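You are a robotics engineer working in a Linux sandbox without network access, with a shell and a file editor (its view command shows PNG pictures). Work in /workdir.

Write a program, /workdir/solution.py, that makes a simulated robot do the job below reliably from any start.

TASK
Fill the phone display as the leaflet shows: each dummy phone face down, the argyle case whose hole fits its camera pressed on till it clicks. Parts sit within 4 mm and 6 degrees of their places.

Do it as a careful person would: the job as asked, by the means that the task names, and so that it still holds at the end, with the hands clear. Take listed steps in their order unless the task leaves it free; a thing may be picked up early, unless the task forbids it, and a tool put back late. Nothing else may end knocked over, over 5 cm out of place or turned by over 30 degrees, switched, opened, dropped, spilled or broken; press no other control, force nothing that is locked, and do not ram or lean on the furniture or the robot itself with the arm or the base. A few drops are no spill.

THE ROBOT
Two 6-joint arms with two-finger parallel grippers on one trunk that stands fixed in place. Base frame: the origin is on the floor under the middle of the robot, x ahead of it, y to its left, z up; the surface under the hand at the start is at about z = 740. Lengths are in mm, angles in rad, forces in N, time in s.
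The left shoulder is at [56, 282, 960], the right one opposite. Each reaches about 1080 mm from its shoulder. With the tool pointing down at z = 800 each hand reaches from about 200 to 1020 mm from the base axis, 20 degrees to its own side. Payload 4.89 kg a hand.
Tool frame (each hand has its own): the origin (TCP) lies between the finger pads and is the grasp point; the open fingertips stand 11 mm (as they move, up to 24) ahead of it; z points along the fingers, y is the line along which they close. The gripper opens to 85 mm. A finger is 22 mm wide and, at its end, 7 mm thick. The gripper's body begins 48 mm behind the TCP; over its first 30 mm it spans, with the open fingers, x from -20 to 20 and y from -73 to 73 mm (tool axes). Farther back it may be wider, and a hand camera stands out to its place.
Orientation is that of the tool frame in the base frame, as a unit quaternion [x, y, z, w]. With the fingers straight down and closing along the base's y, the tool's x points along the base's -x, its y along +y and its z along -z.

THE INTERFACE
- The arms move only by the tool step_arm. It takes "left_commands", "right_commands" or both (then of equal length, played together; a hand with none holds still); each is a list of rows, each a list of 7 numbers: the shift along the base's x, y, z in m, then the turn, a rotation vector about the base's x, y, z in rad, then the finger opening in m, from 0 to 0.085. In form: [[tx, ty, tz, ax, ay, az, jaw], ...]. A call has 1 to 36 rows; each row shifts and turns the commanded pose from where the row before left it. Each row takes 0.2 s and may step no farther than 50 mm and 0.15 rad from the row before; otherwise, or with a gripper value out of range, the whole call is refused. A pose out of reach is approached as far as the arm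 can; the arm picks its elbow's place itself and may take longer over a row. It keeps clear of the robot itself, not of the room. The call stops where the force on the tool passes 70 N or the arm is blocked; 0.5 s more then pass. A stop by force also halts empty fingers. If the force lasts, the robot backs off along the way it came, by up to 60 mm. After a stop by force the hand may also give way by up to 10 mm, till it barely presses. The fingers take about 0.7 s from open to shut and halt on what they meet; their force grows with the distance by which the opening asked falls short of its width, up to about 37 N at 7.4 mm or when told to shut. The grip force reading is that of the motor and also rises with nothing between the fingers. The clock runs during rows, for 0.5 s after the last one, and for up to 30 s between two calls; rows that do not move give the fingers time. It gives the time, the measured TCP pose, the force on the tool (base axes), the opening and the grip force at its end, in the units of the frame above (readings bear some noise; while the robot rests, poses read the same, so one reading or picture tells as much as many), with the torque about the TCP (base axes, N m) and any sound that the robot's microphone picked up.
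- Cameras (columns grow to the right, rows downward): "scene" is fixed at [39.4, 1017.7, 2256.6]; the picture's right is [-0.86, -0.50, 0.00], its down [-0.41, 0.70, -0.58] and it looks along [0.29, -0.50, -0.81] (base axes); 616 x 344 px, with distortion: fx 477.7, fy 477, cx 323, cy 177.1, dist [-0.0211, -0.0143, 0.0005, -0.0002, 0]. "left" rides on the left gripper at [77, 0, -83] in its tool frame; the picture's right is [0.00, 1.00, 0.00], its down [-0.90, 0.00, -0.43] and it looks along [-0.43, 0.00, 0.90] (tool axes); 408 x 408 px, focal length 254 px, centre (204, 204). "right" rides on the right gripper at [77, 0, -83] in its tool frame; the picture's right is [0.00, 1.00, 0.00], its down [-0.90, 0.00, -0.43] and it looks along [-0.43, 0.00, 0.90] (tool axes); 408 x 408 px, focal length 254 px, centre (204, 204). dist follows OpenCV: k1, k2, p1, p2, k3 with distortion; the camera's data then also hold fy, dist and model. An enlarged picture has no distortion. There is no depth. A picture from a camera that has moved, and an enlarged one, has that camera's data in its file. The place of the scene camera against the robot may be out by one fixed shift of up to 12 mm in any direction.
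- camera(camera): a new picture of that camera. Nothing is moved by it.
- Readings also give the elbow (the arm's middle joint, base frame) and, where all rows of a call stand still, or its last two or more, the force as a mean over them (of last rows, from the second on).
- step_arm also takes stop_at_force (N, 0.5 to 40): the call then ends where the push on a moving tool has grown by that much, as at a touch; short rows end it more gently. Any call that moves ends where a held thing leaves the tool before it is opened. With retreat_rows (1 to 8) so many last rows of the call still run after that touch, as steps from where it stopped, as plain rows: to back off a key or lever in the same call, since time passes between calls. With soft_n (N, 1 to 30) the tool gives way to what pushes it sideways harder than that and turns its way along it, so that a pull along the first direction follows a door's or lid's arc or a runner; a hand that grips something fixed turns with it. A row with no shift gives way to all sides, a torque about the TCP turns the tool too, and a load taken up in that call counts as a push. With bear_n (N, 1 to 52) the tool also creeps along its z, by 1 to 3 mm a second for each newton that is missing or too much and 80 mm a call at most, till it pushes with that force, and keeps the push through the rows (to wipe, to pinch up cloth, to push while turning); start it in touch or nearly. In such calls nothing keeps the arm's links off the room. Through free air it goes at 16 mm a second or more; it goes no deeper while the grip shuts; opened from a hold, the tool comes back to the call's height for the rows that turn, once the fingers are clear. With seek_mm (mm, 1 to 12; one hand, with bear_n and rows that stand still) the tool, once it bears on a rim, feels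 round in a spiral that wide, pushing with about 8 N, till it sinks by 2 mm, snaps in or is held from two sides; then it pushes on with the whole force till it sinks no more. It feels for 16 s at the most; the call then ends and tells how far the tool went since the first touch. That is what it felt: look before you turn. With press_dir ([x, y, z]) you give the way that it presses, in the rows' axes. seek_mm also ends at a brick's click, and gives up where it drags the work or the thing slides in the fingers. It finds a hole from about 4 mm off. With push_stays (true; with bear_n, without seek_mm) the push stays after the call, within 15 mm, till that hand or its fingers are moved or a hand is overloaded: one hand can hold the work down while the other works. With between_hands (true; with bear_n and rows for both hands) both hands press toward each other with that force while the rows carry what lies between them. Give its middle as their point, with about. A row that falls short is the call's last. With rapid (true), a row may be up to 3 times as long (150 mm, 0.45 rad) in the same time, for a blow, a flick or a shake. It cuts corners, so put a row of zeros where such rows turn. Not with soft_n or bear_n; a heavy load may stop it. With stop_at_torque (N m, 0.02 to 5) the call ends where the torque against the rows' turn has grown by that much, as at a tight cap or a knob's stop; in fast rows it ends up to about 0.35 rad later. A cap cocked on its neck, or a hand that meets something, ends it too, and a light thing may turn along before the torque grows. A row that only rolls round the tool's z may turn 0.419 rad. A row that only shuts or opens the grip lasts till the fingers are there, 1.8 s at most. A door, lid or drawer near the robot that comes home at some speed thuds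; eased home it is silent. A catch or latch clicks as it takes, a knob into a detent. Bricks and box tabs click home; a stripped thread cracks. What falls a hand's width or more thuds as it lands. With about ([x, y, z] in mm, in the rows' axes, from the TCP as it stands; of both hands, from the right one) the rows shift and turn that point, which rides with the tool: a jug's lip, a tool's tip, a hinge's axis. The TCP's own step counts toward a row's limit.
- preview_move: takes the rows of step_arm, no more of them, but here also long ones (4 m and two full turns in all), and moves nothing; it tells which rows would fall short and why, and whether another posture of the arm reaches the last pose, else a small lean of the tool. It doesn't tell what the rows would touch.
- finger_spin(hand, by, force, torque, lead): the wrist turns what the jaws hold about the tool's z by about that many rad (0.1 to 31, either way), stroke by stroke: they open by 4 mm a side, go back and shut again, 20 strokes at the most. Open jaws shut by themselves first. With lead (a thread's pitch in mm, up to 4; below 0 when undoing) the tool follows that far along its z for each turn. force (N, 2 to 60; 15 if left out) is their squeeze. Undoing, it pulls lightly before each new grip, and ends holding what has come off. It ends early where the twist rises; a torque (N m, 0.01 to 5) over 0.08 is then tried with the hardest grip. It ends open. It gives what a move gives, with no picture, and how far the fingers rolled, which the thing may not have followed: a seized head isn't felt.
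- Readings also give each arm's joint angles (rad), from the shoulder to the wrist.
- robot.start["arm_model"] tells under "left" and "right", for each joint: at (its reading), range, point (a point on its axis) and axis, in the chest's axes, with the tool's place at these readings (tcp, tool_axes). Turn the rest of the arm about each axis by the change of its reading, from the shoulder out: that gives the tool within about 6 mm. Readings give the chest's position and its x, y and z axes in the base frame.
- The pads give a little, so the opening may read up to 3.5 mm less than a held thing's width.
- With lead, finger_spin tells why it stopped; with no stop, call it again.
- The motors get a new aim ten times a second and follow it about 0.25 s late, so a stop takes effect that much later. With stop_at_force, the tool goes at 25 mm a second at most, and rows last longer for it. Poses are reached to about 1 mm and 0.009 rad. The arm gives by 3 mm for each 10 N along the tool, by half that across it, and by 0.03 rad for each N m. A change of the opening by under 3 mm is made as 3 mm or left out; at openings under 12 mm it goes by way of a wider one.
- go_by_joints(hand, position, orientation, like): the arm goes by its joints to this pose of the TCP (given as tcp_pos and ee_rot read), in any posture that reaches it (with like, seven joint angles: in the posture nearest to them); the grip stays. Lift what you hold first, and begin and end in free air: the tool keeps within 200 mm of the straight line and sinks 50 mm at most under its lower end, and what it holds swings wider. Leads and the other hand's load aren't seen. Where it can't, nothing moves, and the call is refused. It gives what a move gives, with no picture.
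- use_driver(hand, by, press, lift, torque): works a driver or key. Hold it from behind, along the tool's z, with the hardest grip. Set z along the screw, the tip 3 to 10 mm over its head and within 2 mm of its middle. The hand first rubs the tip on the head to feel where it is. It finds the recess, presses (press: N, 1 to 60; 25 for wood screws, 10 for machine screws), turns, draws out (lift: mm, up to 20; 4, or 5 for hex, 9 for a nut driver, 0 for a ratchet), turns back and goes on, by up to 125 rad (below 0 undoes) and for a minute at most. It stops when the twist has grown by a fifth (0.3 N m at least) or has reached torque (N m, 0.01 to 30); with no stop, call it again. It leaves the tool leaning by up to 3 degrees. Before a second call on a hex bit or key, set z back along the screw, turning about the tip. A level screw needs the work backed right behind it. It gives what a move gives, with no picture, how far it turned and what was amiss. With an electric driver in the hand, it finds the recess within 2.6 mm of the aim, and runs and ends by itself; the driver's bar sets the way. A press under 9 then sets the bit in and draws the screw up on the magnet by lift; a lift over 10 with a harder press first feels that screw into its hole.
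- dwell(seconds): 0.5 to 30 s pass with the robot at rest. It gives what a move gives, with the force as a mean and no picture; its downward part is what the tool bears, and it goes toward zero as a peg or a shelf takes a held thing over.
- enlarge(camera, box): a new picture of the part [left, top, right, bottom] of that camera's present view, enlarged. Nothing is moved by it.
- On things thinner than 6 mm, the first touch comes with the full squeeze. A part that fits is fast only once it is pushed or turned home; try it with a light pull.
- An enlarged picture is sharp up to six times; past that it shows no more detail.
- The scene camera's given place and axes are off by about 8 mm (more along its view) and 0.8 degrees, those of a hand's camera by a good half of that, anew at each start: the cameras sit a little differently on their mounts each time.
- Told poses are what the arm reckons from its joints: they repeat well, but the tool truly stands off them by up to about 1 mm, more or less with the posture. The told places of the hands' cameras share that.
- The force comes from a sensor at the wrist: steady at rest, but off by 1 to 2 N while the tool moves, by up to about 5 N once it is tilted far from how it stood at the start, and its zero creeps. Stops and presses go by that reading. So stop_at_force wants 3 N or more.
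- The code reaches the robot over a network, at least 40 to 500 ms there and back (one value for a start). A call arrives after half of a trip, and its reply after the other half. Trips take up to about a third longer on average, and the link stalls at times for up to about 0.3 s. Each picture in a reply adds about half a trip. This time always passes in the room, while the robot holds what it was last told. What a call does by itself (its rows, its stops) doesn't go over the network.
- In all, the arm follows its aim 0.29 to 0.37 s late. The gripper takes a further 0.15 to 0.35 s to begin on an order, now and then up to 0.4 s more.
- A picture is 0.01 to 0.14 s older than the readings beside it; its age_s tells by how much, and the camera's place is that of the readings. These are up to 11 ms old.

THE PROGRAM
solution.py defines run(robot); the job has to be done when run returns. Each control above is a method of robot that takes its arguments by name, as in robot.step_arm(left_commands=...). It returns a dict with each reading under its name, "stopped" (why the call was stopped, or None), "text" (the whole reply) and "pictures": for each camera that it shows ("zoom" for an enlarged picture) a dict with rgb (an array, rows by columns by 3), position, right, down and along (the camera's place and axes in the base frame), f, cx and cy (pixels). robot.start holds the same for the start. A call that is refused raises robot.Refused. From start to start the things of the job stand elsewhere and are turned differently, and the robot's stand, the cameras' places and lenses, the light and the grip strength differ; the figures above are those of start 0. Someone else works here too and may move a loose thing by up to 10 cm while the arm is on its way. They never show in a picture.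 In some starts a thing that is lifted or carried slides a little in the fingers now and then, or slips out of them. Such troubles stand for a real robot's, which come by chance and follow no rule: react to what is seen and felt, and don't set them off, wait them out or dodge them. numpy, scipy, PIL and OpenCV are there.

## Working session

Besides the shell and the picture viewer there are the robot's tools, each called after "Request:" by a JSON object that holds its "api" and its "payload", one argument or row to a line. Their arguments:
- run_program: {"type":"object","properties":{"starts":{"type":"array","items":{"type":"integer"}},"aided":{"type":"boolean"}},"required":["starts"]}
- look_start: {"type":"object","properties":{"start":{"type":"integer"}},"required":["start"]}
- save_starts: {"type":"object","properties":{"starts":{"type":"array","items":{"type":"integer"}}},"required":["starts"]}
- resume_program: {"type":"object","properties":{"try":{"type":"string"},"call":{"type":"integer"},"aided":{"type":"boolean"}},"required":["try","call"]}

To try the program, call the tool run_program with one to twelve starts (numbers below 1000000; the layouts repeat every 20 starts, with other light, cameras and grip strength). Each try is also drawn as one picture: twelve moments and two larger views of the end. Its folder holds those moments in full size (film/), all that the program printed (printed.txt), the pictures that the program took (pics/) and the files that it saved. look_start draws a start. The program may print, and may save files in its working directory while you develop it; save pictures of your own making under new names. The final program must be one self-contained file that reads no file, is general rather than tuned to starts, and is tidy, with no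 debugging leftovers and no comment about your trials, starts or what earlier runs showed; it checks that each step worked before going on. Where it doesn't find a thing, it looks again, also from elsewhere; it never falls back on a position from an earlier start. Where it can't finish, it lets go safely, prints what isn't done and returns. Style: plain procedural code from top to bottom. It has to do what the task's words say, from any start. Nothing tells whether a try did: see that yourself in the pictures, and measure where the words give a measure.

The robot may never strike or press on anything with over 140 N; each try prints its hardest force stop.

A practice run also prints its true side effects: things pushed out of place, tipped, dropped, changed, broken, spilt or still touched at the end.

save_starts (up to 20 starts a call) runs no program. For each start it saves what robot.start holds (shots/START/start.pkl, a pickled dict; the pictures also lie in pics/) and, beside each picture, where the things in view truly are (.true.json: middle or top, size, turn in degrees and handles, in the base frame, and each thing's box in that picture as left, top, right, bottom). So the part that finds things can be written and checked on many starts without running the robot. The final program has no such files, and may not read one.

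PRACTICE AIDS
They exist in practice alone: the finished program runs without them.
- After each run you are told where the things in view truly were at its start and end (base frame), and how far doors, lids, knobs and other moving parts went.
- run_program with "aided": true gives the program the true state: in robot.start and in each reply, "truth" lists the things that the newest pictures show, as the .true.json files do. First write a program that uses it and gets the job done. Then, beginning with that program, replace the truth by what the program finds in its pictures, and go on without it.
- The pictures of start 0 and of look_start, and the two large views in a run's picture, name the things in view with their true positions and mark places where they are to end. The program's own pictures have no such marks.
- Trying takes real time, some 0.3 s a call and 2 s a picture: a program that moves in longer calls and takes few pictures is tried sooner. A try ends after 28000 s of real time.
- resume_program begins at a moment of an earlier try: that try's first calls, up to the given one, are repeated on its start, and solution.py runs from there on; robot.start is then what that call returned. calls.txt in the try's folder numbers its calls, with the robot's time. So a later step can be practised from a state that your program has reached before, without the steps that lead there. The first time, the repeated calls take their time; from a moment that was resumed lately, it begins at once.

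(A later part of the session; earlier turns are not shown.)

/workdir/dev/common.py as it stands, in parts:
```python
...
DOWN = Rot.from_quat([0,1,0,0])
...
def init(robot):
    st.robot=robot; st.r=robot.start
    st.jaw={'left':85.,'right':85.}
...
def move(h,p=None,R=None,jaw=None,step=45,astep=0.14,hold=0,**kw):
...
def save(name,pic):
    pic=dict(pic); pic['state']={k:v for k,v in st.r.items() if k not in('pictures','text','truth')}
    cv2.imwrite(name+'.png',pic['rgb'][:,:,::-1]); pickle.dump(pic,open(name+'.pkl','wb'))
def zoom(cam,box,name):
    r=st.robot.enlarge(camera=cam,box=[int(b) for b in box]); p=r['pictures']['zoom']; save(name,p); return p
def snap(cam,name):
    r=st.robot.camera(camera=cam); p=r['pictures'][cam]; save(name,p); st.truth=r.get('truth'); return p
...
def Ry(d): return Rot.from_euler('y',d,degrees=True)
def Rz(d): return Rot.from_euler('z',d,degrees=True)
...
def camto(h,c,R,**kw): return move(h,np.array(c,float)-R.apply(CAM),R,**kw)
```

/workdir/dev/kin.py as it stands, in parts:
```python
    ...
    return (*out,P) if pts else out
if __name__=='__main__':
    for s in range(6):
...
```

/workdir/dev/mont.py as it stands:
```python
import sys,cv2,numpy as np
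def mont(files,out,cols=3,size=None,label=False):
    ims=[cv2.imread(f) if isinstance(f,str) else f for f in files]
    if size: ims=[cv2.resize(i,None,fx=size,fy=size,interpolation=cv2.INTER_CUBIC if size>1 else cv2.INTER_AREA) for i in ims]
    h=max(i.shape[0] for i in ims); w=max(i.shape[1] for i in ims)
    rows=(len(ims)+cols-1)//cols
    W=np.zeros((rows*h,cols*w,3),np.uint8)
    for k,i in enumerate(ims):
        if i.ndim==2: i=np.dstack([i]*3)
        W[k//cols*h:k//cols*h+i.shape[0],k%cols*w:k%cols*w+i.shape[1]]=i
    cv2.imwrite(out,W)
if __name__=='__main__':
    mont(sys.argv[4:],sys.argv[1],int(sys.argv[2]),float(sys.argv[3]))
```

Request:
{"api": "run_program", "payload": {
  "starts": [9],
  "aided": true
}}

```text
start 9: the program ran to its end; ended at 90 s after 80 calls; force stops 0; side effects: none; picture: runs/004_start9/film.png
truly, at the start (base frame, mm): white dummy phone middle [403.0, 247.0, 755.0], turned -87.0 degrees; gold dummy phone middle [313.0, 539.0, 752.0], turned 179.0 degrees; black dummy phone middle [403.0, 161.0, 755.0], turned -92.0 degrees; green dummy phone middle [403.0, 419.0, 755.0], turned -93.0 degrees; red dummy phone middle [403.0, 333.0, 755.0], turned -89.0 degrees; small grey argyle case middle [403.0, -103.0, 754.0], turned -87.0 degrees; small blue argyle case middle [382.0, -310.0, 754.0], turned 165.0 degrees; small pink argyle case middle [403.0, 69.0, 754.0], turned -92.0 degrees; small purple argyle case middle [403.0, -189.0, 754.0], turned -91.0 degrees; small clear argyle case middle [403.0, -17.0, 754.0], turned -88.0 degrees; leaflet middle [790.0, 115.0, 873.0], turned -90.0 degrees; phone display middle [573.0, 115.0, 755.0], turned -90.0 degrees; phone work mat middle [495.0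, 115.0, 744.0], turned -90.0 degrees; purple t-shirt middle [818.0, -468.0, 784.0], its own corners (two of the hem, then the upper outer ends) [[912.0, -460.0, 743.0], [808.0, -487.0, 742.0], [899.0, -339.0, 752.0], [887.0, -527.0, 741.0]], the middle of its top edge [708.0, -436.0, 744.0], 12% lying open
truly, at the end (base frame, mm): white dummy phone middle [403.0, 247.0, 755.0], turned -87.0 degrees; gold dummy phone middle [313.0, 539.0, 752.0], turned 179.0 degrees; black dummy phone middle [575.0, 114.0, 766.0], turned -90.0 degrees; green dummy phone middle [403.0, 419.0, 755.0], turned -93.0 degrees; red dummy phone middle [403.0, 333.0, 755.0], turned -89.0 degrees; small grey argyle case middle [403.0, -103.0, 754.0], turned -87.0 degrees; small blue argyle case middle [382.0, -310.0, 754.0], turned 165.0 degrees; small pink argyle case middle [575.0, 114.0, 766.0], turned -90.0 degrees; small purple argyle case middle [403.0, -189.0, 754.0], turned -91.0 degrees; small clear argyle case middle [403.0, -17.0, 754.0], turned -88.0 degrees; phone display middle [573.0, 115.0, 755.0], turned -90.0 degrees; phone work mat middle [495.0, 115.0, 744.0], turned -90.0 degrees; leaflet middle [790.0, 115.0, 873.0], turned -90.0 degrees; purple t-shirt middle [818.0, -468.0, 784.0], its own corners (two of the hem, then the upper outer ends) [[912.0, -460.0, 743.0], [808.0, -487.0, 742.0], [899.0, -339.0, 752.0], [887.0, -527.0, 741.0]], the middle of its top edge [708.0, -436.0, 744.0], 12% lying open
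': -89.0, 'tilt': 1, 'foot_top_z': [759.0, 775.0]}
rel(0, 0, -1.5) left 79.4 [573.7, 114.4, 783.1] [0.12 0.34 0.34] F [-0.8, 0.0, 16.0] T [0.09, 0.3, 0.02] w 58.0 44.4 None ['heard: snap']
   TRUTH {'name': 'black dummy phone', 'centre': [574.0, 114.0, 766.0], 'yaw': -90.0, 'tilt': 2, 'foot_top_z': [757.0, 776.0]}
   TRUTH {'name': 'small pink argyle case', 'centre': [574.0, 114.0, 766.0], 'yaw': -90.0, 'tilt': 2, 'foot_top_z': [757.0, 775.0]}
rel(0, 0, -1.5) left 81.0 [573.7, 114.4, 783.1] [0.12 0.23 0.34] F [-0.9, -0.1, 18.7] T [0.08, 0.29, 0.02] w 58.0 44.3 None []
   TRUTH {'name': 'black dummy phone', 'centre': [574.0, 114.0, 766.0], 'yaw': -90.0, 'tilt': 2, 'foot_top_z': [757.0, 776.0]}
   TRUTH {'name': 'small pink argyle case', 'centre': [574.0, 114.0, 766.0], 'yaw': -90.0, 'tilt': 2, 'foot_top_z': [757.0, 775.0]}
rel(0, 0, -1.5) left 82.6 [573.9, 114.4, 783.0] [0.11 0.11 0.34] F [-2.3, 0.4, 23.1] T [0.09, 0.24, 0.02] w 58.0 44.2 None []
   TRUTH {'name': 'black dummy phone', 'centre': [574.0, 114.0, 766.0], 'yaw': -90.0, 'tilt': 2, 'foot_top_z': [757.0, 776.0]}
   TRUTH {'name': 'small pink argyle case', 'centre': [574.0, 114.0, 766.0], 'yaw': -90.0, 'tilt': 2, 'foot_top_z': [757.0, 775.0]}
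rel(0, 0, -1.5) left 84.2 [574.0, 114.3, 782.9] [ 0.11 -0.    0.34] F [-2.7, 0.7, 25.7] T [0.09, 0.21, 0.01] w 58.0 44.4 None []
   TRUTH {'name': 'black dummy phone', 'centre': [574.0, 114.0, 766.0], 'yaw': -90.0, 'tilt': 2, 'foot_top_z': [757.0, 776.0]}
   TRUTH {'name': 'small pink argyle case', 'centre': [574.0, 114.0, 766.0], 'yaw': -90.0, 'tilt': 2, 'foot_top_z': [757.0, 775.0]}
rel(0, 0, -1.5) left 85.8 [574.3, 114.3, 782.9] [ 0.11 -0.23  0.34] F [-4.2, 1.3, 30.2] T [0.09, 0.15, 0.01] w 58.0 45.1 None []
   TRUTH {'name': 'black dummy phone', 'centre': [575.0, 114.0, 766.0], 'yaw': -90.0, 'tilt': 2, 'foot_top_z': [757.0, 775.0]}
   TRUTH {'name': 'small pink argyle case', 'centre': [575.0, 114.0, 766.0], 'yaw': -90.0, 'tilt': 2, 'foot_top_z': [757.0, 775.0]}
rel(0, 0, 0) left 88.3 [574.3, 114.2, 783.0] [ 0.11 -0.23  0.34] F [0.4, -0.4, -0.3] T [0.06, 0.07, 0.0] w 70.8 0.0 None []
[573 115 850] left 89.9 [571.7, 115.8, 838.1] [0.11 0.34 0.  ] F [0.6, -0.7, -1.1] T [0.09, 0.09, 0.0] w 70.8 0.0 None []
   TRUTH {'name': 'black dummy phone', 'centre': [575.0, 114.0, 766.0], 'yaw': -90.0, 'tilt': 2, 'foot_top_z': [757.0, 776.0]}
   TRUTH {'name': 'small pink argyle case', 'centre': [575.0, 114.0, 766.0], 'yaw': -90.0, 'tilt': 2, 'foot_top_z': [757.0, 775.0]}
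```

```bash
cd /workdir/runs/004_start9; head -75 printed.txt | sed 's/dummy phone//; s/argyle case//; s/left //' | cut -c1-210;  python3 ../../dev/mont.py /tmp/m.png 4 1 fing85.png fing0.png a0.png a1.png a3.png a4.png a6.png a7.png b1.png b3.png b4.png b5.png b6.png c4.png c9.png b7.png
```

```text
[ 500 -400 1050] right 1.8 [499.9, -399.8, 1050.2] [0.23 0.   0.  ] F [-0.8, 0.7, 0.2] T [-0.11, -0.1, -0.01] w 85.2 0.1 None []
[ 540  430 1050] 3.4 [540.4, 430.0, 1049.9] [-0.23 -0.23  0.  ] F [-0.3, -0.8, -0.3] T [0.13, -0.02, 0.0] w 85.2 0.2 None []
[540 430 800] 5.8 [539.0, 430.2, 799.8] [0.34 0.11 0.  ] F [0.1, -1.3, 0.3] T [0.19, 0.02, 0.02] w 85.2 0.0 None []
[540 430 785] 7.7 [540.2, 429.7, 785.2] [0.34 0.11 0.  ] F [0.8, -0.3, 0.6] T [0.04, 0.12, 0.01] w 85.2 0.1 None []
rel(0, 0, -35) 11.1 [540.3, 429.8, 758.7] [0.11 0.11 0.  ] F [0.1, 0.0, 1.1] T [0.07, 0.01, 0.01] w 85.2 0.1 stopped in row 13 (left hand): the force on the tool changed by as much as was asked; the commanded p
rel(0, 0, 0) 12.5 [540.2, 429.7, 758.8] [0.23 0.11 0.  ] F [0.2, 0.0, 1.0] T [0.05, 0.04, 0.01] w 85.2 0.1 None []
rel(0, 0, 10) 13.6 [540.1, 429.6, 768.7] [-0.11  0.23 -0.  ] F [-0.4, -0.1, -0.4] T [0.02, -0.05, -0.02] w 85.2 0.0 None []
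[540 430 785] 15.4 [539.8, 430.8, 785.6] [ 0.11 -0.11 -0.  ] F [0.5, -0.1, -0.8] T [0.02, 0.07, -0.01] w 70.4 0.1 None []
rel(0, 0, -35) 18.4 [540.2, 430.4, 764.1] [0. 0. 0.] F [0.8, -0.5, 1.6] T [0.08, 0.06, 0.01] w 70.4 0.6 stopped in row 11 (left hand): the force on the tool changed by as much as was asked; the commanded pose n
rel(0, 0, 0) 19.8 [540.2, 430.3, 764.2] [0.11 0.   0.  ] F [0.8, -0.6, 1.1] T [0.1, 0.08, 0.02] w 70.4 0.3 None []
rel(0, 0, 10) 20.8 [540.0, 430.3, 774.1] [ 0.11 -0.11 -0.  ] F [0.4, -0.4, -0.5] T [0.07, 0.07, 0.0] w 70.4 0.1 None []
[540 430 785] 22.7 [539.8, 430.4, 784.6] [0.11 0.   0.  ] F [0.6, -0.2, -0.2] T [0.02, 0.09, -0.01] w 54.4 0.0 None []
rel(0, 0, -35) 25.4 [539.8, 430.3, 768.0] [0. 0. 0.] F [0.2, 0.0, 0.7] T [0.02, 0.01, 0.02] w 54.4 0.0 stopped in row 9 (left hand): the force on the tool changed by as much as was asked; the commanded pose now
rel(0, 0, 0) 26.8 [539.8, 430.3, 768.1] [0.11 0.   0.  ] F [0.1, 0.0, 0.6] T [0.02, 0.01, 0.03] w 54.4 0.1 None []
rel(0, 0, 10) 27.8 [539.8, 430.3, 778.0] [ 0.11 -0.11 -0.  ] F [0.0, -0.6, -0.6] T [0.09, 0.01, -0.01] w 54.4 0.0 None []
[540 430 785] 29.6 [539.9, 430.2, 785.5] [-0.34  0.11 -0.  ] F [0.6, -0.6, -1.1] T [0.09, 0.09, 0.0] w 0.0 34.4 None []
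rel(0, 0, -35) 32.0 [540.0, 430.4, 772.0] [-0.34  0.11 -0.  ] F [1.2, 0.0, 1.5] T [0.01, 0.14, 0.01] w 0.0 34.5 stopped in row 8 (left hand): the force on the tool changed by as much as was asked; the commanded
rel(0, 0, 0) 33.5 [540.0, 430.4, 772.0] [-0.34  0.11 -0.  ] F [1.0, 0.0, 0.9] T [0.01, 0.16, 0.01] w 0.0 34.8 None []
rel(0, 0, 10) 34.5 [539.9, 430.0, 781.4] [-0.34  0.11 -0.  ] F [0.2, -0.7, -0.5] T [0.11, 0.04, 0.01] w 0.0 34.4 None []
[540 430 850] 35.7 [540.1, 430.1, 850.9] [0.46 0.   0.  ] F [0.2, -0.7, -1.3] T [0.08, 0.04, 0.0] w 72.0 0.0 None []
[403 161 850] 38.3 [403.0, 161.0, 850.1] [-0.11 -0.   -2.06] F [0.8, -0.4, -0.1] T [0.06, 0.13, 0.0] w 72.0 0.1 None []
[403 161 771] 40.1 [402.8, 161.3, 771.0] [-0.11 -0.   -2.06] F [0.2, -0.3, -0.1] T [0.04, 0.03, 0.01] w 72.0 0.0 None []
rel(0, 0, 0) 42.6 [402.7, 161.3, 771.2] [-0.23 -0.   -2.06] F [0.1, -0.6, 0.6] T [0.08, 0.02, -0.01] w 54.0 44.4 None []
rel(0, 0, 0) 43.9 [402.7, 161.3, 771.2] [-0.23 -0.   -2.06] F [-0.1, -0.3, 0.6] T [0.04, 0.02, 0.01] w 54.0 43.9 None []
   TRUTH {'name': 'black ', 'centre': [403.0, 161.0, 755.0], 'yaw': -92.0, 'tilt': 0, 'foot_top_z': [748.0, 762.0]}
[403 161 830] 45.3 [403.2, 160.8, 829.5] [-0.23 -0.   -2.06] F [0.3, -0.1, -1.1] T [0.02, 0.05, 0.0] w 54.0 44.1 None []
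   TRUTH {'name': 'black ', 'centre': [404.0, 161.0, 814.0], 'yaw': -92.0, 'tilt': 0, 'foot_top_z': [807.0, 821.0]}
[573 115 830] 47.5 [573.5, 114.1, 829.4] [0.23 0.11 0.34] F [-0.2, 0.0, -1.0] T [0.0, -0.03, 0.01] w 54.0 44.5 None []
   TRUTH {'name': 'black ', 'centre': [574.0, 114.0, 814.0], 'yaw': -90.0, 'tilt': 0, 'foot_top_z': [806.0, 821.0]}
[573 115 790] 49.1 [572.7, 115.2, 790.5] [ 0.   -0.34 -0.23] F [0.8, -0.2, -0.5] T [0.03, 0.12, 0.03] w 54.0 44.3 None []
   TRUTH {'name': 'black ', 'centre': [573.0, 115.0, 774.0], 'yaw': -90.0, 'tilt': 0, 'foot_top_z': [767.0, 782.0]}
rel(0, 0, -20) 51.0 [572.7, 115.3, 784.6] [-0.11 -0.23 -0.23] F [0.2, -0.3, 1.1] T [0.0, 0.04, 0.03] w 54.0 44.1 stopped in row 6 (left hand): the force on the tool changed by as much as was asked; the commande
   TRUTH {'name': 'black ', 'centre': [573.0, 115.0, 769.0], 'yaw': -90.0, 'tilt': 0, 'foot_top_z': [761.0, 776.0]}
rel(0, 0, 0) 52.6 [572.6, 115.2, 784.6] [-0.11 -0.23 -0.23] F [-0.4, -0.4, 0.2] T [0.05, -0.05, 0.01] w 66.0 0.0 None []
[573 115 850] 54.2 [573.3, 114.7, 849.7] [0.12 0.23 0.23] F [0.3, -0.2, -0.2] T [0.02, 0.04, 0.0] w 66.0 0.1 None []
   TRUTH {'name': 'black ', 'centre': [573.0, 115.0, 766.0], 'yaw': -90.0, 'tilt': 2, 'foot_top_z': [757.0, 776.0]}
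[403  69 850] 56.5 [403.1, 69.7, 850.4] [ 0.12 -0.11 -1.95] F [0.4, -0.3, -0.1] T [0.04, 0.06, 0.02] w 74.0 0.0 None []
[403  69 772] 58.3 [402.6, 69.1, 771.9] [ 0.11  0.   -1.95] F [0.0, -0.4, 0.1] T [0.05, 0.0, 0.01] w 74.0 0.0 None []
rel(0, 0, 0) 60.5 [402.6, 69.2, 772.1] [ 0.23 -0.11 -2.18] F [0.5, -0.7, 0.4] T [0.08, 0.08, 0.01] w 58.0 44.1 None []
rel(0, 0, 0) 61.8 [402.6, 69.2, 772.1] [ 0.23 -0.11 -2.18] F [0.5, -0.5, 0.2] T [0.06, 0.07, 0.01] w 58.0 44.1 None []
   TRUTH {'name': 'small pink ', 'centre': [403.0, 69.0, 754.0], 'yaw': -92.0, 'tilt': 0, 'foot_top_z': [748.0, 761.0]}
[403  69 830] 63.2 [403.1, 68.7, 830.3] [-0.35  0.22 -2.18] F [0.4, 0.0, -0.8] T [0.0, 0.07, 0.0] w 58.0 44.3 None []
   TRUTH {'name': 'small pink ', 'centre': [404.0, 69.0, 812.0], 'yaw': -92.0, 'tilt': 1, 'foot_top_z': [805.0, 819.0]}
[573 115 830] 65.4 [573.3, 115.5, 829.6] [-0.11 -0.23 -0.23] F [0.2, -0.6, -0.7] T [0.06, 0.02, 0.01] w 58.0 44.6 None []
   TRUTH {'name': 'black ', 'centre': [573.0, 115.0, 766.0], 'yaw': -90.0, 'tilt': 2, 'foot_top_z': [757.0, 776.0]}
   TRUTH {'name': 'small pink ', 'centre': [574.0, 115.0, 812.0], 'yaw': -90.0, 'tilt': 0, 'foot_top_z': [805.0, 819.0]}
[573 115 800] 67.0 [573.1, 114.4, 799.9] [0.12 0.23 0.23] F [0.4, -0.5, 0.4] T [0.07, 0.07, 0.02] w 58.0 44.1 None []
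   TRUTH {'name': 'black ', 'centre': [573.0, 115.0, 766.0], 'yaw': -90.0, 'tilt': 2, 'foot_top_z': [757.0, 776.0]}
   TRUTH {'name': 'small pink ', 'centre': [573.0, 114.0, 782.0], 'yaw': -90.0, 'tilt': 0, 'foot_top_z': [775.0, 789.0]}
rel(0, 0, -25) 69.7 [573.5, 114.5, 785.7] [0.12 0.23 0.23] F [0.8, -0.2, 0.4] T [0.02, 0.13, 0.01] w 58.0 44.5 stopped in row 9 (left hand): the force on the tool changed by as much as was asked; the commanded 
   TRUTH {'name': 'black ', 'centre': [574.0, 115.0, 766.0], 'yaw': -90.0, 'tilt': 2, 'foot_top_z': [757.0, 776.0]}
   TRUTH {'name': 'small pink ', 'centre': [574.0, 114.0, 768.0], 'yaw': -90.0, 'tilt': 0, 'foot_top_z': [761.0, 775.0]}
rel(0, 0, -1.5) 71.3 [573.5, 114.4, 785.5] [0.12 0.34 0.23] F [0.3, 0.2, 3.9] T [0.03, 0.24, 0.0] w 58.0 43.8 None []
   TRUTH {'name': 'black ', 'centre': [574.0, 115.0, 766.0], 'yaw': -90.0, 'tilt': 2, 'foot_top_z': [757.0, 776.0]}
   TRUTH {'name': 'small pink ', 'centre': [574.0, 114.0, 768.0], 'yaw': -90.0, 'tilt': 0, 'foot_top_z': [761.0, 775.0]}
rel(0, 0, -1.5) 72.9 [573.6, 114.4, 785.2] [0.23 0.46 0.34] F [-0.2, 0.4, 6.6] T [0.04, 0.32, 0.01] w 58.0 44.4 None []
   TRUTH {'name': 'black ', 'centre': [574.0, 114.0, 766.0], 'yaw': -90.0, 'tilt': 2, 'foot_top_z': [757.0, 776.0]}
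   TRUTH {'name': 'small pink ', 'centre': [574.0, 114.0, 767.0], 'yaw': -90.0, 'tilt': 1, 'foot_top_z': [760.0, 775.0]}
rel(0, 0, -1.5) 74.5 [573.5, 114.5, 784.9] [0.23 0.46 0.46] F [1.4, -0.9, 8.5] T [0.08, 0.4, 0.03] w 58.0 43.9 None []
   TRUTH {'name': 'black ', 'centre': [574.0, 114.0, 766.0], 'yaw': -90.0, 'tilt': 2, 'foot_top_z': [757.0, 776.0]}
   TRUTH {'name': 'small pink ', 'centre': [574.0, 114.0, 767.0], 'yaw': -89.0, 'tilt': 1, 'foot_top_z': [760.0, 775.0]}
rel(0, 0, -1.5) 76.2 [573.6, 114.4, 784.7] [0.23 0.57 0.34] F [-1.1, 0.2, 11.4] T [0.11, 0.39, 0.01] w 58.0 44.7 None []
   TRUTH {'name': 'black ', 'centre': [574.0, 114.0, 766.0], 'yaw': -90.0, 'tilt': 2, 'foot_top_z': [757.0, 776.0]}
   TRUTH {'name': 'small pink ', 'centre': [574.0, 114.0, 767.0], 'yaw': -90.0, 'tilt': 1, 'foot_top_z': [760.0, 775.0]}
rel(0, 0, -1.5) 77.8 [573.7, 114.4, 784.4] [0.23 0.34 0.34] F [-0.5, -0.2, 15.6] T [0.08, 0.31, 0.03] w 58.0 44.3 None []
   TRUTH {'name': 'black ', 'centre': [574.0, 114.0, 766.0], 'yaw': -90.0, 'tilt': 2, 'foot_top_z': [757.0, 776.0]}
   TRUTH {'name': 'small pink ', 'centre': [574.0, 114.0, 767.0], 'yaw': -89.0, 'tilt': 1, 'foot_top_z': [759.0, 775.0]}
rel(0, 0, -1.5) 79.4 [573.7, 114.4, 783.1] [0.12 0.34 0.34] F [-0.8, 0.0, 16.0] T [0.09, 0.3, 0.02] w 58.0 44.4 None ['heard: snap']
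   TRUTH {'name': 'black ', 'centre': [574.0, 114.0, 766.0], 'yaw': -90.0, 'tilt': 2, 'foot_top_z': [757.0, 776.0]}
   TRUTH {'name': 'small pink ', 'centre': [574.0, 114.0, 766.0], 'yaw': -90.0, 'tilt': 2, 'foot_top_z': [757.0, 775.0]}
rel(0, 0, -1.5) 81.0 [573.7, 114.4, 783.1] [0.12 0.23 0.34] F [-0.9, -0.1, 18.7] T [0.08, 0.29, 0.02] w 58.0 44.3 None []
   TRUTH {'name': 'black ', 'centre': [574.0, 114.0, 766.0], 'yaw': -90.0, 'tilt': 2, 'foot_top_z': [757.0, 776.0]}
   TRUTH {'name': 'small pink ', 'centre': [574.0, 114.0, 766.0], 'yaw': -90.0, 'tilt': 2, 'foot_top_z': [757.0, 775.0]}
rel(0, 0, -1.5) 82.6 [573.9, 114.4, 783.0] [0.11 0.11 0.34] F [-2.3, 0.4, 23.1] T [0.09, 0.24, 0.02] w 58.0 44.2 None []
   TRUTH {'name': 'black ', 'centre': [574.0, 114.0, 766.0], 'yaw': -90.0, 'tilt': 2, 'foot_top_z': [757.0, 776.0]}
```

View /tmp/m.png

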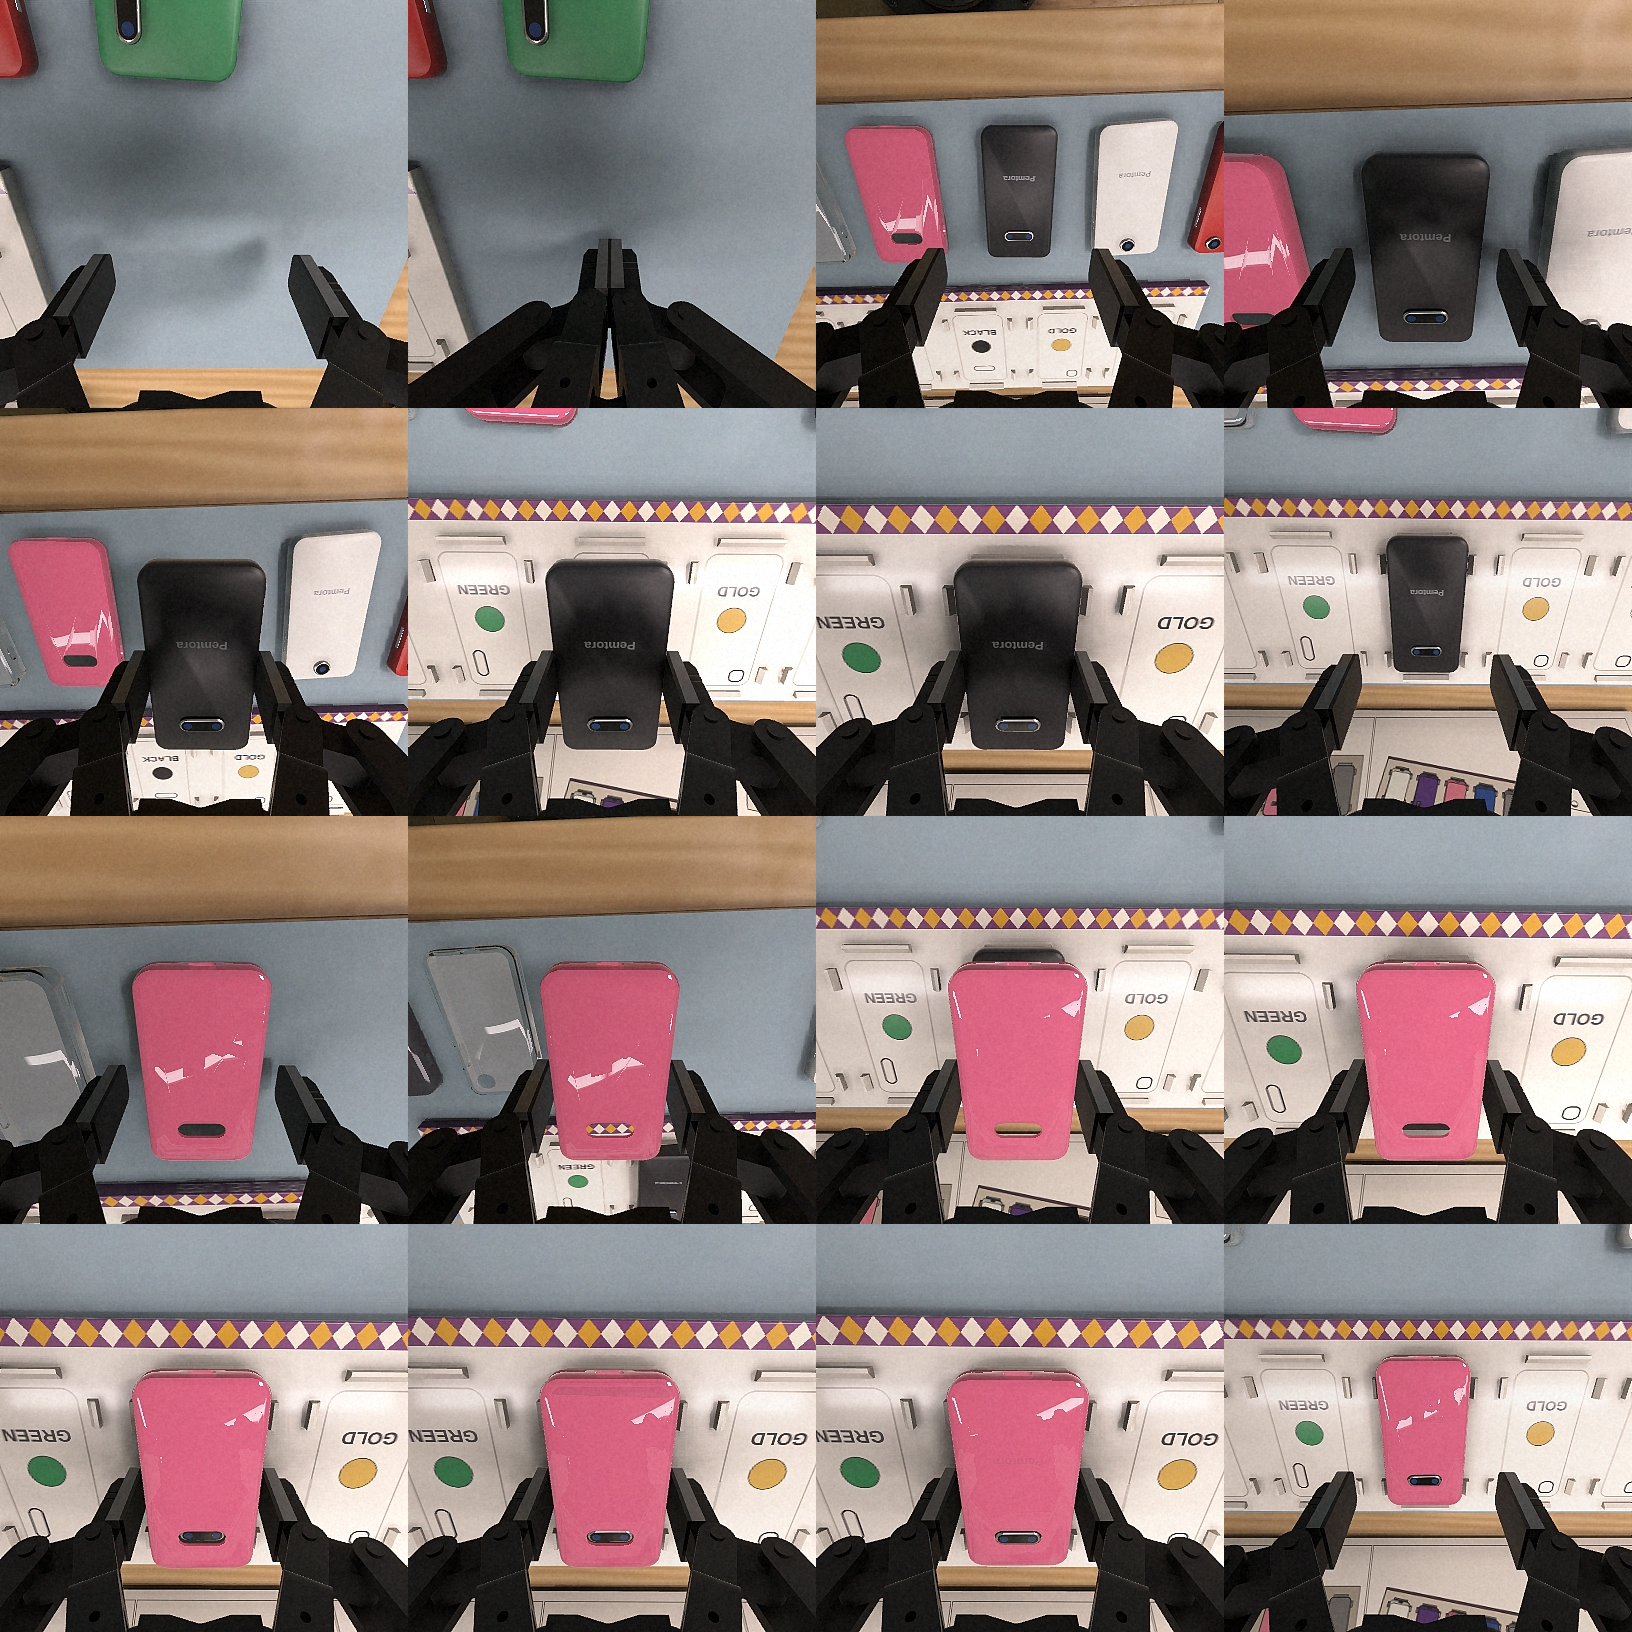

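```bash
cd /workdir; grep -m1 -o "stopped in row.*" runs/004_start9/printed.txt; cat dev/common.py > solution.py; cat >> solution.py <<'E'
def proj(p,X):
    d=np.array(X,float)-p['position']; z=d@p['along']
    return p['cx']+p['f']*(d@p['right'])/z, p['cy']+p['f']*(d@p['down'])/z
def aim(h,X,dist,yaw,tilt,name,half=None):
    # tilt: camera lean from the vertical
    R=Rz(yaw)*Ry(25.5-tilt)*DOWN
    along=R.apply([-0.4304,0,0.9027])
    camto(h,np.array(X)-along*dist,R,hold=2)
    p=snap(h,name)
    if half:
        u,v=proj(p,X); b=254*half/dist
        zoom(h,[u-b,v-b,u+b,v+b],name+'z')
    return p
def run(robot):
    init(robot)
    h='left'
    move('right',[450,-550,1050],DOWN)
    move(h,[500,200,1000],DOWN)
    k=0
    for X,dist,yaw,tilt in [((578,115,757),220,0,0),((578,115,757),220,0,25),((578,115,757),220,0,45),((578,115,757),220,50,25),((578,115,757),220,90,25),((578,115,757),220,90,5),((578,115,757),220,-50,25),((578,115,757),220,-90,25),((578,115,757),220,-90,5),
                            ((578,283,757),190,0,5),((578,199,757),190,0,5),((578,115,757),190,0,5),((578,31,757),190,0,5),((578,-53,757),190,0,5),((578,115,757),340,0,5)]:
        p=aim(h,X,dist,yaw,tilt,f'd{k}',half=85 if k<14 else None)
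        if k in(2,4,11):
            for j,Y in enumerate([(535,85,757),(620,145,757)]):
                u,v=proj(p,Y); zoom(h,[u-34,v-34,u+34,v+34],f'r{k}_{j}')
        k+=1
    for n,X in [('green',(403,419)),('red',(403,333)),('white',(403,247)),('black',(403,161)),('pink',(403,69)),('clear',(403,-17)),('grey',(403,-103)),('purple',(403,-189)),('blue',(382,-310))]:
        if n=='blue':
            move(h,[450,400,1000],DOWN); h='right'
        X=(*X,758)
        aim(h,X,200,0,0,n+'0',half=70)
        if n in('red','pink','clear','grey'):
            aim(h,X,200,80,45,n+'1',half=70)
E
```

```text
stopped in row 13 (left hand): the force on the tool changed by as much as was asked; the commanded pose now lies on the row's line, as far along as the tool got ["stopped in row 13 (left hand): the force on the tool changed by as much as was asked; the commanded pose now lies on the row's line, as far along as the tool got"]
```

Request:
{"api": "run_program", "payload": {
  "starts": [9]
}}

```text
start 9: the program ran to its end; ended at 94 s after 92 calls; force stops 0; side effects: none; picture: runs/005_start9/film.png
truly, at the start (base frame, mm): white dummy phone middle [403.0, 247.0, 755.0], turned -87.0 degrees; gold dummy phone middle [313.0, 539.0, 752.0], turned 179.0 degrees; black dummy phone middle [403.0, 161.0, 755.0], turned -92.0 degrees; green dummy phone middle [403.0, 419.0, 755.0], turned -93.0 degrees; red dummy phone middle [403.0, 333.0, 755.0], turned -89.0 degrees; small grey argyle case middle [403.0, -103.0, 754.0], turned -87.0 degrees; small blue argyle case middle [382.0, -310.0, 754.0], turned 165.0 degrees; small pink argyle case middle [403.0, 69.0, 754.0], turned -92.0 degrees; small purple argyle case middle [403.0,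 -189.0, 754.0], turned -91.0 degrees; small clear argyle case middle [403.0, -17.0, 754.0], turned -88.0 degrees; leaflet middle [790.0, 115.0, 873.0], turned -90.0 degrees; phone display middle [573.0, 115.0, 755.0], turned -90.0 degrees; phone work mat middle [495.0, 115.0, 744.0], turned -90.0 degrees; purple t-shirt middle [818.0, -468.0, 784.0], its own corners (two of the hem, then the upper outer ends) [[912.0, -460.0, 743.0], [808.0, -487.0, 742.0], [899.0, -339.0, 752.0], [887.0, -527.0, 741.0]], the middle of its top edge [708.0, -436.0, 744.0], 12% lying open
truly, at the end (base frame, mm): white dummy phone middle [403.0, 247.0, 755.0], turned -87.0 degrees; gold dummy phone middle [313.0, 539.0, 752.0], turned 179.0 degrees; black dummy phone middle [403.0, 161.0, 755.0], turned -92.0 degrees; green dummy phone middle [403.0, 419.0, 755.0], turned -93.0 degrees; red dummy phone middle [403.0, 333.0, 755.0], turned -89.0 degrees; small grey argyle case middle [403.0, -103.0, 754.0], turned -87.0 degrees; small blue argyle case middle [382.0, -310.0, 754.0], turned 165.0 degrees; small pink argyle case middle [403.0, 69.0, 754.0], turned -92.0 degrees; small purple argyle case middle [403.0, -189.0, 754.0], turned -91.0 degrees; small clear argyle case middle [403.0, -17.0, 754.0], turned -88.0 degrees; phone work mat middle [495.0, 115.0, 744.0], turned -90.0 degrees; phone display middle [573.0, 115.0, 755.0], turned -90.0 degrees; purple t-shirt middle [818.0, -468.0, 784.0], its own corners (two of the hem, then the upper outer ends) [[912.0, -460.0, 743.0], [808.0, -487.0, 742.0], [899.0, -339.0, 752.0], [887.0, -527.0, 741.0]], the middle of its top edge [708.0, -436.0, 744.0], 12% lying open
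0.8] [ 0.04 20.62  0.24] F [-0.5, -0.8, -1.2] T [0.08, 0.04, -0.07] w 85.2 0.3 None []
[604.5 115.  841.6] left 38.3 [604.4, 114.6, 841.6] [-0.28 20.15 -0.28] F [0.0, -0.5, -0.8] T [0.04, 0.08, -0.06] w 85.2 0.1 None []
[604.5  31.  841.6] left 40.7 [604.9, 31.4, 841.9] [-0.04 20.62 -0.24] F [0.8, 0.0, -0.3] T [0.0, 0.16, -0.03] w 85.2 0.0 None []
[604.5 -53.  841.6] left 42.8 [604.2, -52.9, 841.5] [-0.08 20.62  0.22] F [0.0, -0.5, -0.5] T [0.05, 0.07, -0.05] w 85.2 0.0 None []
[591.5 115.  991. ] left 45.6 [591.7, 114.9, 991.2] [ 0.36 20.51  0.07] F [-0.2, -1.0, -0.9] T [0.12, 0.04, -0.09] w 85.2 0.0 None []
[436.8 419.  849.9] left 48.8 [437.1, 419.2, 849.8] [-0.44 25.54  0.14] F [-0.4, -1.1, -1.0] T [0.13, 0.04, -0.11] w 85.2 0.1 None []
[436.8 333.  849.9] left 50.8 [436.5, 333.0, 850.1] [ 0.19 25.18 -0.19] F [-1.0, -0.3, -1.2] T [0.02, -0.02, -0.07] w 85.2 0.1 None []
[395.9 292.5 846.9] left 54.9 [396.3, 291.5, 846.1] [ -0.   -19.37  79.88] F [0.8, -0.7, 0.6] T [0.05, 0.12, 0.06] w 85.2 0.0 None []
[436.8 247.  849.9] left 58.9 [436.6, 248.1, 849.2] [ 0.08 25.54  0.37] F [-0.6, -0.8, -0.9] T [0.08, 0.01, -0.09] w 85.2 0.1 None []
[436.8 161.  849.9] left 61.0 [436.4, 160.5, 850.5] [ 0.1  25.41 -0.1 ] F [-0.7, -0.6, -1.0] T [0.04, 0.02, -0.07] w 85.2 0.1 None []
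[436.8  69.  849.9] left 63.1 [437.2, 68.7, 850.2] [-0.18 25.65 -0.28] F [0.2, -1.3, -0.4] T [0.14, 0.1, -0.12] w 85.2 0.0 None []
[395.9  28.5 846.9] left 67.1 [396.1, 29.1, 845.9] [ -0.15 -19.3   80.23] F [1.4, 0.2, 0.8] T [-0.07, 0.21, 0.07] w 85.2 0.1 None []
[436.8 -17.  849.9] left 71.1 [437.8, -16.1, 849.7] [-0.03 25.18 -0.12] F [-0.9, -1.4, -1.5] T [0.15, 0.02, -0.14] w 85.2 0.1 None []
[395.9 -57.5 846.9] left 75.2 [395.5, -57.1, 847.5] [  0.25 -19.59  80.  ] F [1.3, -0.8, 0.5] T [0.07, 0.17, 0.07] w 85.2 0.0 None []
[ 436.8 -103.   849.9] left 79.2 [435.7, -102.7, 849.9] [-0.22 25.77  0.07] F [-0.3, -0.8, -1.6] T [0.07, 0.11, -0.1] w 85.2 0.1 None []
[ 395.9 -143.5  846.9] left 83.2 [396.6, -143.5, 847.8] [  0.   -19.54  79.95] F [1.3, -0.5, 0.5] T [0.03, 0.18, 0.08] w 85.2 0.1 None []
[ 436.8 -189.   849.9] left 87.2 [436.0, -189.1, 849.6] [ 0.18 25.41  0.28] F [-0.7, -0.7, -1.7] T [0.06, 0.06, -0.07] w 85.2 0.0 None []
[ 450  400 1000] left 91.3 [449.9, 400.5, 999.3] [-0.34  0.23 -0.  ] F [0.8, -1.5, -0.4] T [0.22, 0.11, 0.0] w 85.2 0.0 None []
[ 415.8 -310.   849.9] right 93.9 [415.6, -310.6, 849.1] [ 0.06 25.65  0.25] F [-0.7, -1.2, 1.3] T [0.14, -0.12, -0.05] w 85.2 0.0 None []
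```

```bash
cd /workdir/runs/005_start9; python3 ../../dev/mont.py /tmp/m.png 4 1 d11z.png r2_0.png r4_0.png r4_1.png green0z.png red0z.png white0z.png black0z.png pink0z.png clear0z.png grey0z.png purple0z.png blue0z.png red1z.png pink1z.png clear1z.png
```

```text
(no output)
```

View /tmp/m.png

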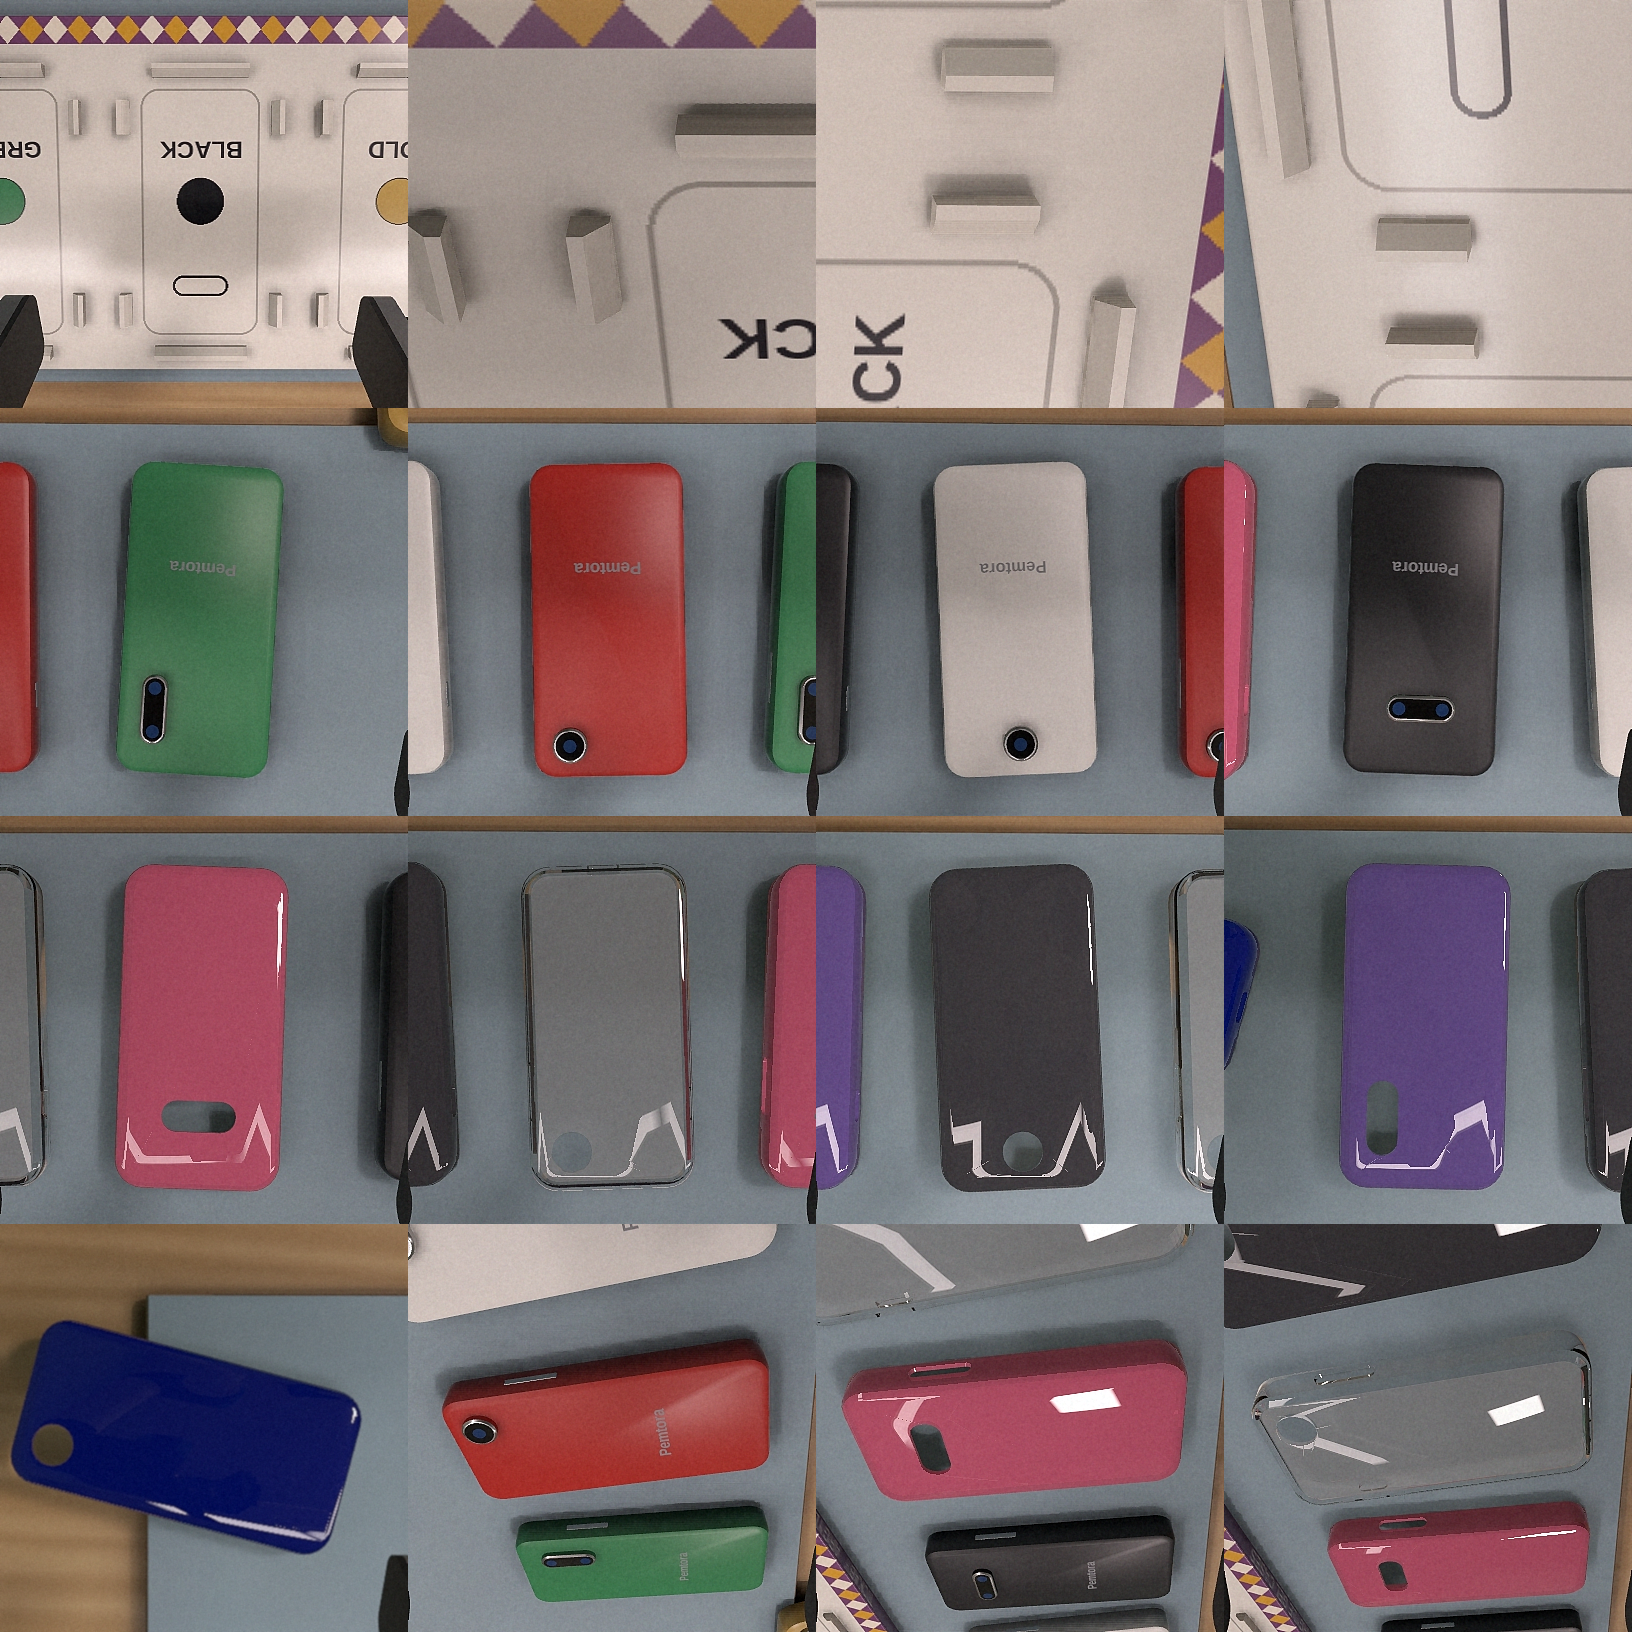

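```bash
cd /workdir; cat > dev/ba.py <<'E'
import numpy as np,cv2,pickle,sys
from scipy.spatial.transform import Rotation as Rot
from scipy.optimize import least_squares
sys.path.insert(0,'/workdir/dev'); from mont import mont
D='/workdir/runs/005_start9/'
def load(n): return pickle.load(open(D+n+'.pkl','rb'))
def cam(p,d):
    R=np.array([p['right'],p['down'],p['along']]).T
    return p['position']+R@d[:3], R@Rot.from_rotvec(d[3:6]).as_matrix()
def proj(p,d,X):
    C,R=cam(p,d); q=(X-C)@R
    return np.stack([p['cx']+p['f']*q[...,0]/q[...,2],p['cy']+p['f']*q[...,1]/q[...,2]],-1)
def back(p,d,uv,z):
    C,R=cam(p,d); uv=np.array(uv,float); r=np.stack([(uv[...,0]-p['cx'])/p['f'],(uv[...,1]-p['cy'])/p['f'],np.ones(uv.shape[:-1])],-1)@R.T
    return C+r*((z-C[2])/r[...,2:3])
OFF=0.5
def rect(p,d,c,z,hx,hy,res):
    xs=np.arange(-hx,hx+1e-6,res); ys=np.arange(-hy,hy+1e-6,res)
    X=np.stack(np.broadcast_arrays(c[0]+xs[:,None],c[1]+ys[None,:],z),-1)
    uv=(proj(p,d,X)-OFF).astype(np.float32)
    return cv2.remap(p['rgb'],uv[...,0],uv[...,1],cv2.INTER_CUBIC)
if __name__=='__main__':
    names=[f'd{k}z' for k in range(14)]
    P=[load(n) for n in names]
    d=np.zeros(6); z=757.
    feats=[(578+a,115+84*k+b) for k in range(-2,3) for a,b in [(0,0),(-22,-10),(-22,10),(-72,-28),(-72,0),(-72,28),(40,0)]]
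    ref={k:P[11-k] for k in range(-2,3)}
    X=np.array(feats,float)
    for it in range(4):
        obs=[]
        for i,f in enumerate(feats):
            k=i//7-2; rp=ref[k]
            t=rect(rp,d,f,z,12 if i%7 not in(3,4,5) else 4,13,0.25)
            if t.min()==0 and (t.sum(2)==0).mean()>0.01: continue
            for j,p in enumerate(P):
                m=8 if it==0 else 3
                if i%7 in(3,4,5) and it==0: continue
                w=rect(p,d,f,z,(12 if i%7 not in(3,4,5) else 4)+m,13+m,0.25)
                if (w.sum(2)==0).mean()>0.001: continue
                s=cv2.matchTemplate(w,t,cv2.TM_CCOEFF_NORMED); _,mx,_,(u,v)=cv2.minMaxLoc(s)
                if mx<0.85 or not(0<u<s.shape[1]-1 and 0<v<s.shape[0]-1): continue
                du=0.5*(s[v,u-1]-s[v,u+1])/(s[v,u-1]-2*mx+s[v,u+1]); dv=0.5*(s[v-1,u]-s[v+1,u])/(s[v-1,u]-2*mx+s[v+1,u])
                obs.append((i,j,proj(p,d,np.array([f[0]+(v+dv)*.25-m,f[1]+(u+du)*.25-m,z]))))
        def res(x):
            out=[back(P[j],x[:6],uv,x[6])[:2] for i,j,uv in obs]; out=np.array(out); I=np.array([o[0] for o in obs])
            for i in set(I): out[I==i]-=out[I==i].mean(0)
            return out.ravel()
        r=least_squares(res,np.r_[d,z],loss='soft_l1',f_scale=0.3,x_scale=[1,1,1,.01,.01,.01,1]); d=r.x[:6]; z=r.x[6]
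        print(len(obs),d[:3].round(2),np.degrees(d[3:]).round(2),z,np.std(r.fun))
    J=np.array([o[1] for o in obs]); e=r.fun.reshape(-1,2)
    for j in range(len(P)): print(names[j],(J==j).sum(),e[J==j].mean(0).round(2),e[J==j].std(0).round(2))
    np.save('/tmp/cal.npy',r.x)
    ims=[rect(P[k],d,(573,y),z,90,60,0.2)[:,:,::-1].copy() for k,y in((13,-53),(11,115),(9,283))]
    for im in ims:
        for t in range(0,901,50):
            cv2.line(im,(0,t),(8,t),(0,0,255)); cv2.putText(im,str(t//5-90),(10,t+4),0,0.4,(0,0,255)); cv2.line(im,(t,0),(t,8),(0,0,255))
    mont(ims,'/tmp/m.png',3)
E
python3 dev/ba.py
```

```text
27 [ 0.64 -1.8  -4.86] [ 0.24  0.1  -0.27] 757.2864225695546 0.07777155532088971
81 [ 0.96 -2.22 -4.52] [ 0.14  0.02 -0.35] 757.1939989629834 0.07823812426207624
79 [ 0.96 -2.23 -4.51] [ 0.14  0.02 -0.34] 757.1921311074485 0.0786201110309034
79 [ 0.96 -2.22 -4.53] [ 0.14  0.02 -0.34] 757.1927369497713 0.07912546902589596
d0z 5 [0.01 0.05] [0.03 0.01]
d1z 7 [-0.17 -0.07] [0.04 0.03]
d2z 3 [0.08 0.11] [0.03 0.02]
d3z 6 [0.11 0.  ] [0.04 0.05]
d4z 8 [-0.03 -0.  ] [0.03 0.03]
d5z 6 [-0.07  0.01] [0.02 0.03]
d6z 4 [ 0.08 -0.02] [0.07 0.08]
d7z 7 [0.05 0.01] [0.06 0.03]
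d8z 5 [-0.07  0.08] [0.02 0.02]
d9z 5 [0.03 0.  ] [0.04 0.01]
d10z 6 [-0.04  0.02] [0.03 0.03]
d11z 5 [ 0.05 -0.17] [0.03 0.01]
d12z 6 [0.1  0.02] [0.05 0.06]
d13z 6 [-0.04  0.01] [0.05 0.01]
```

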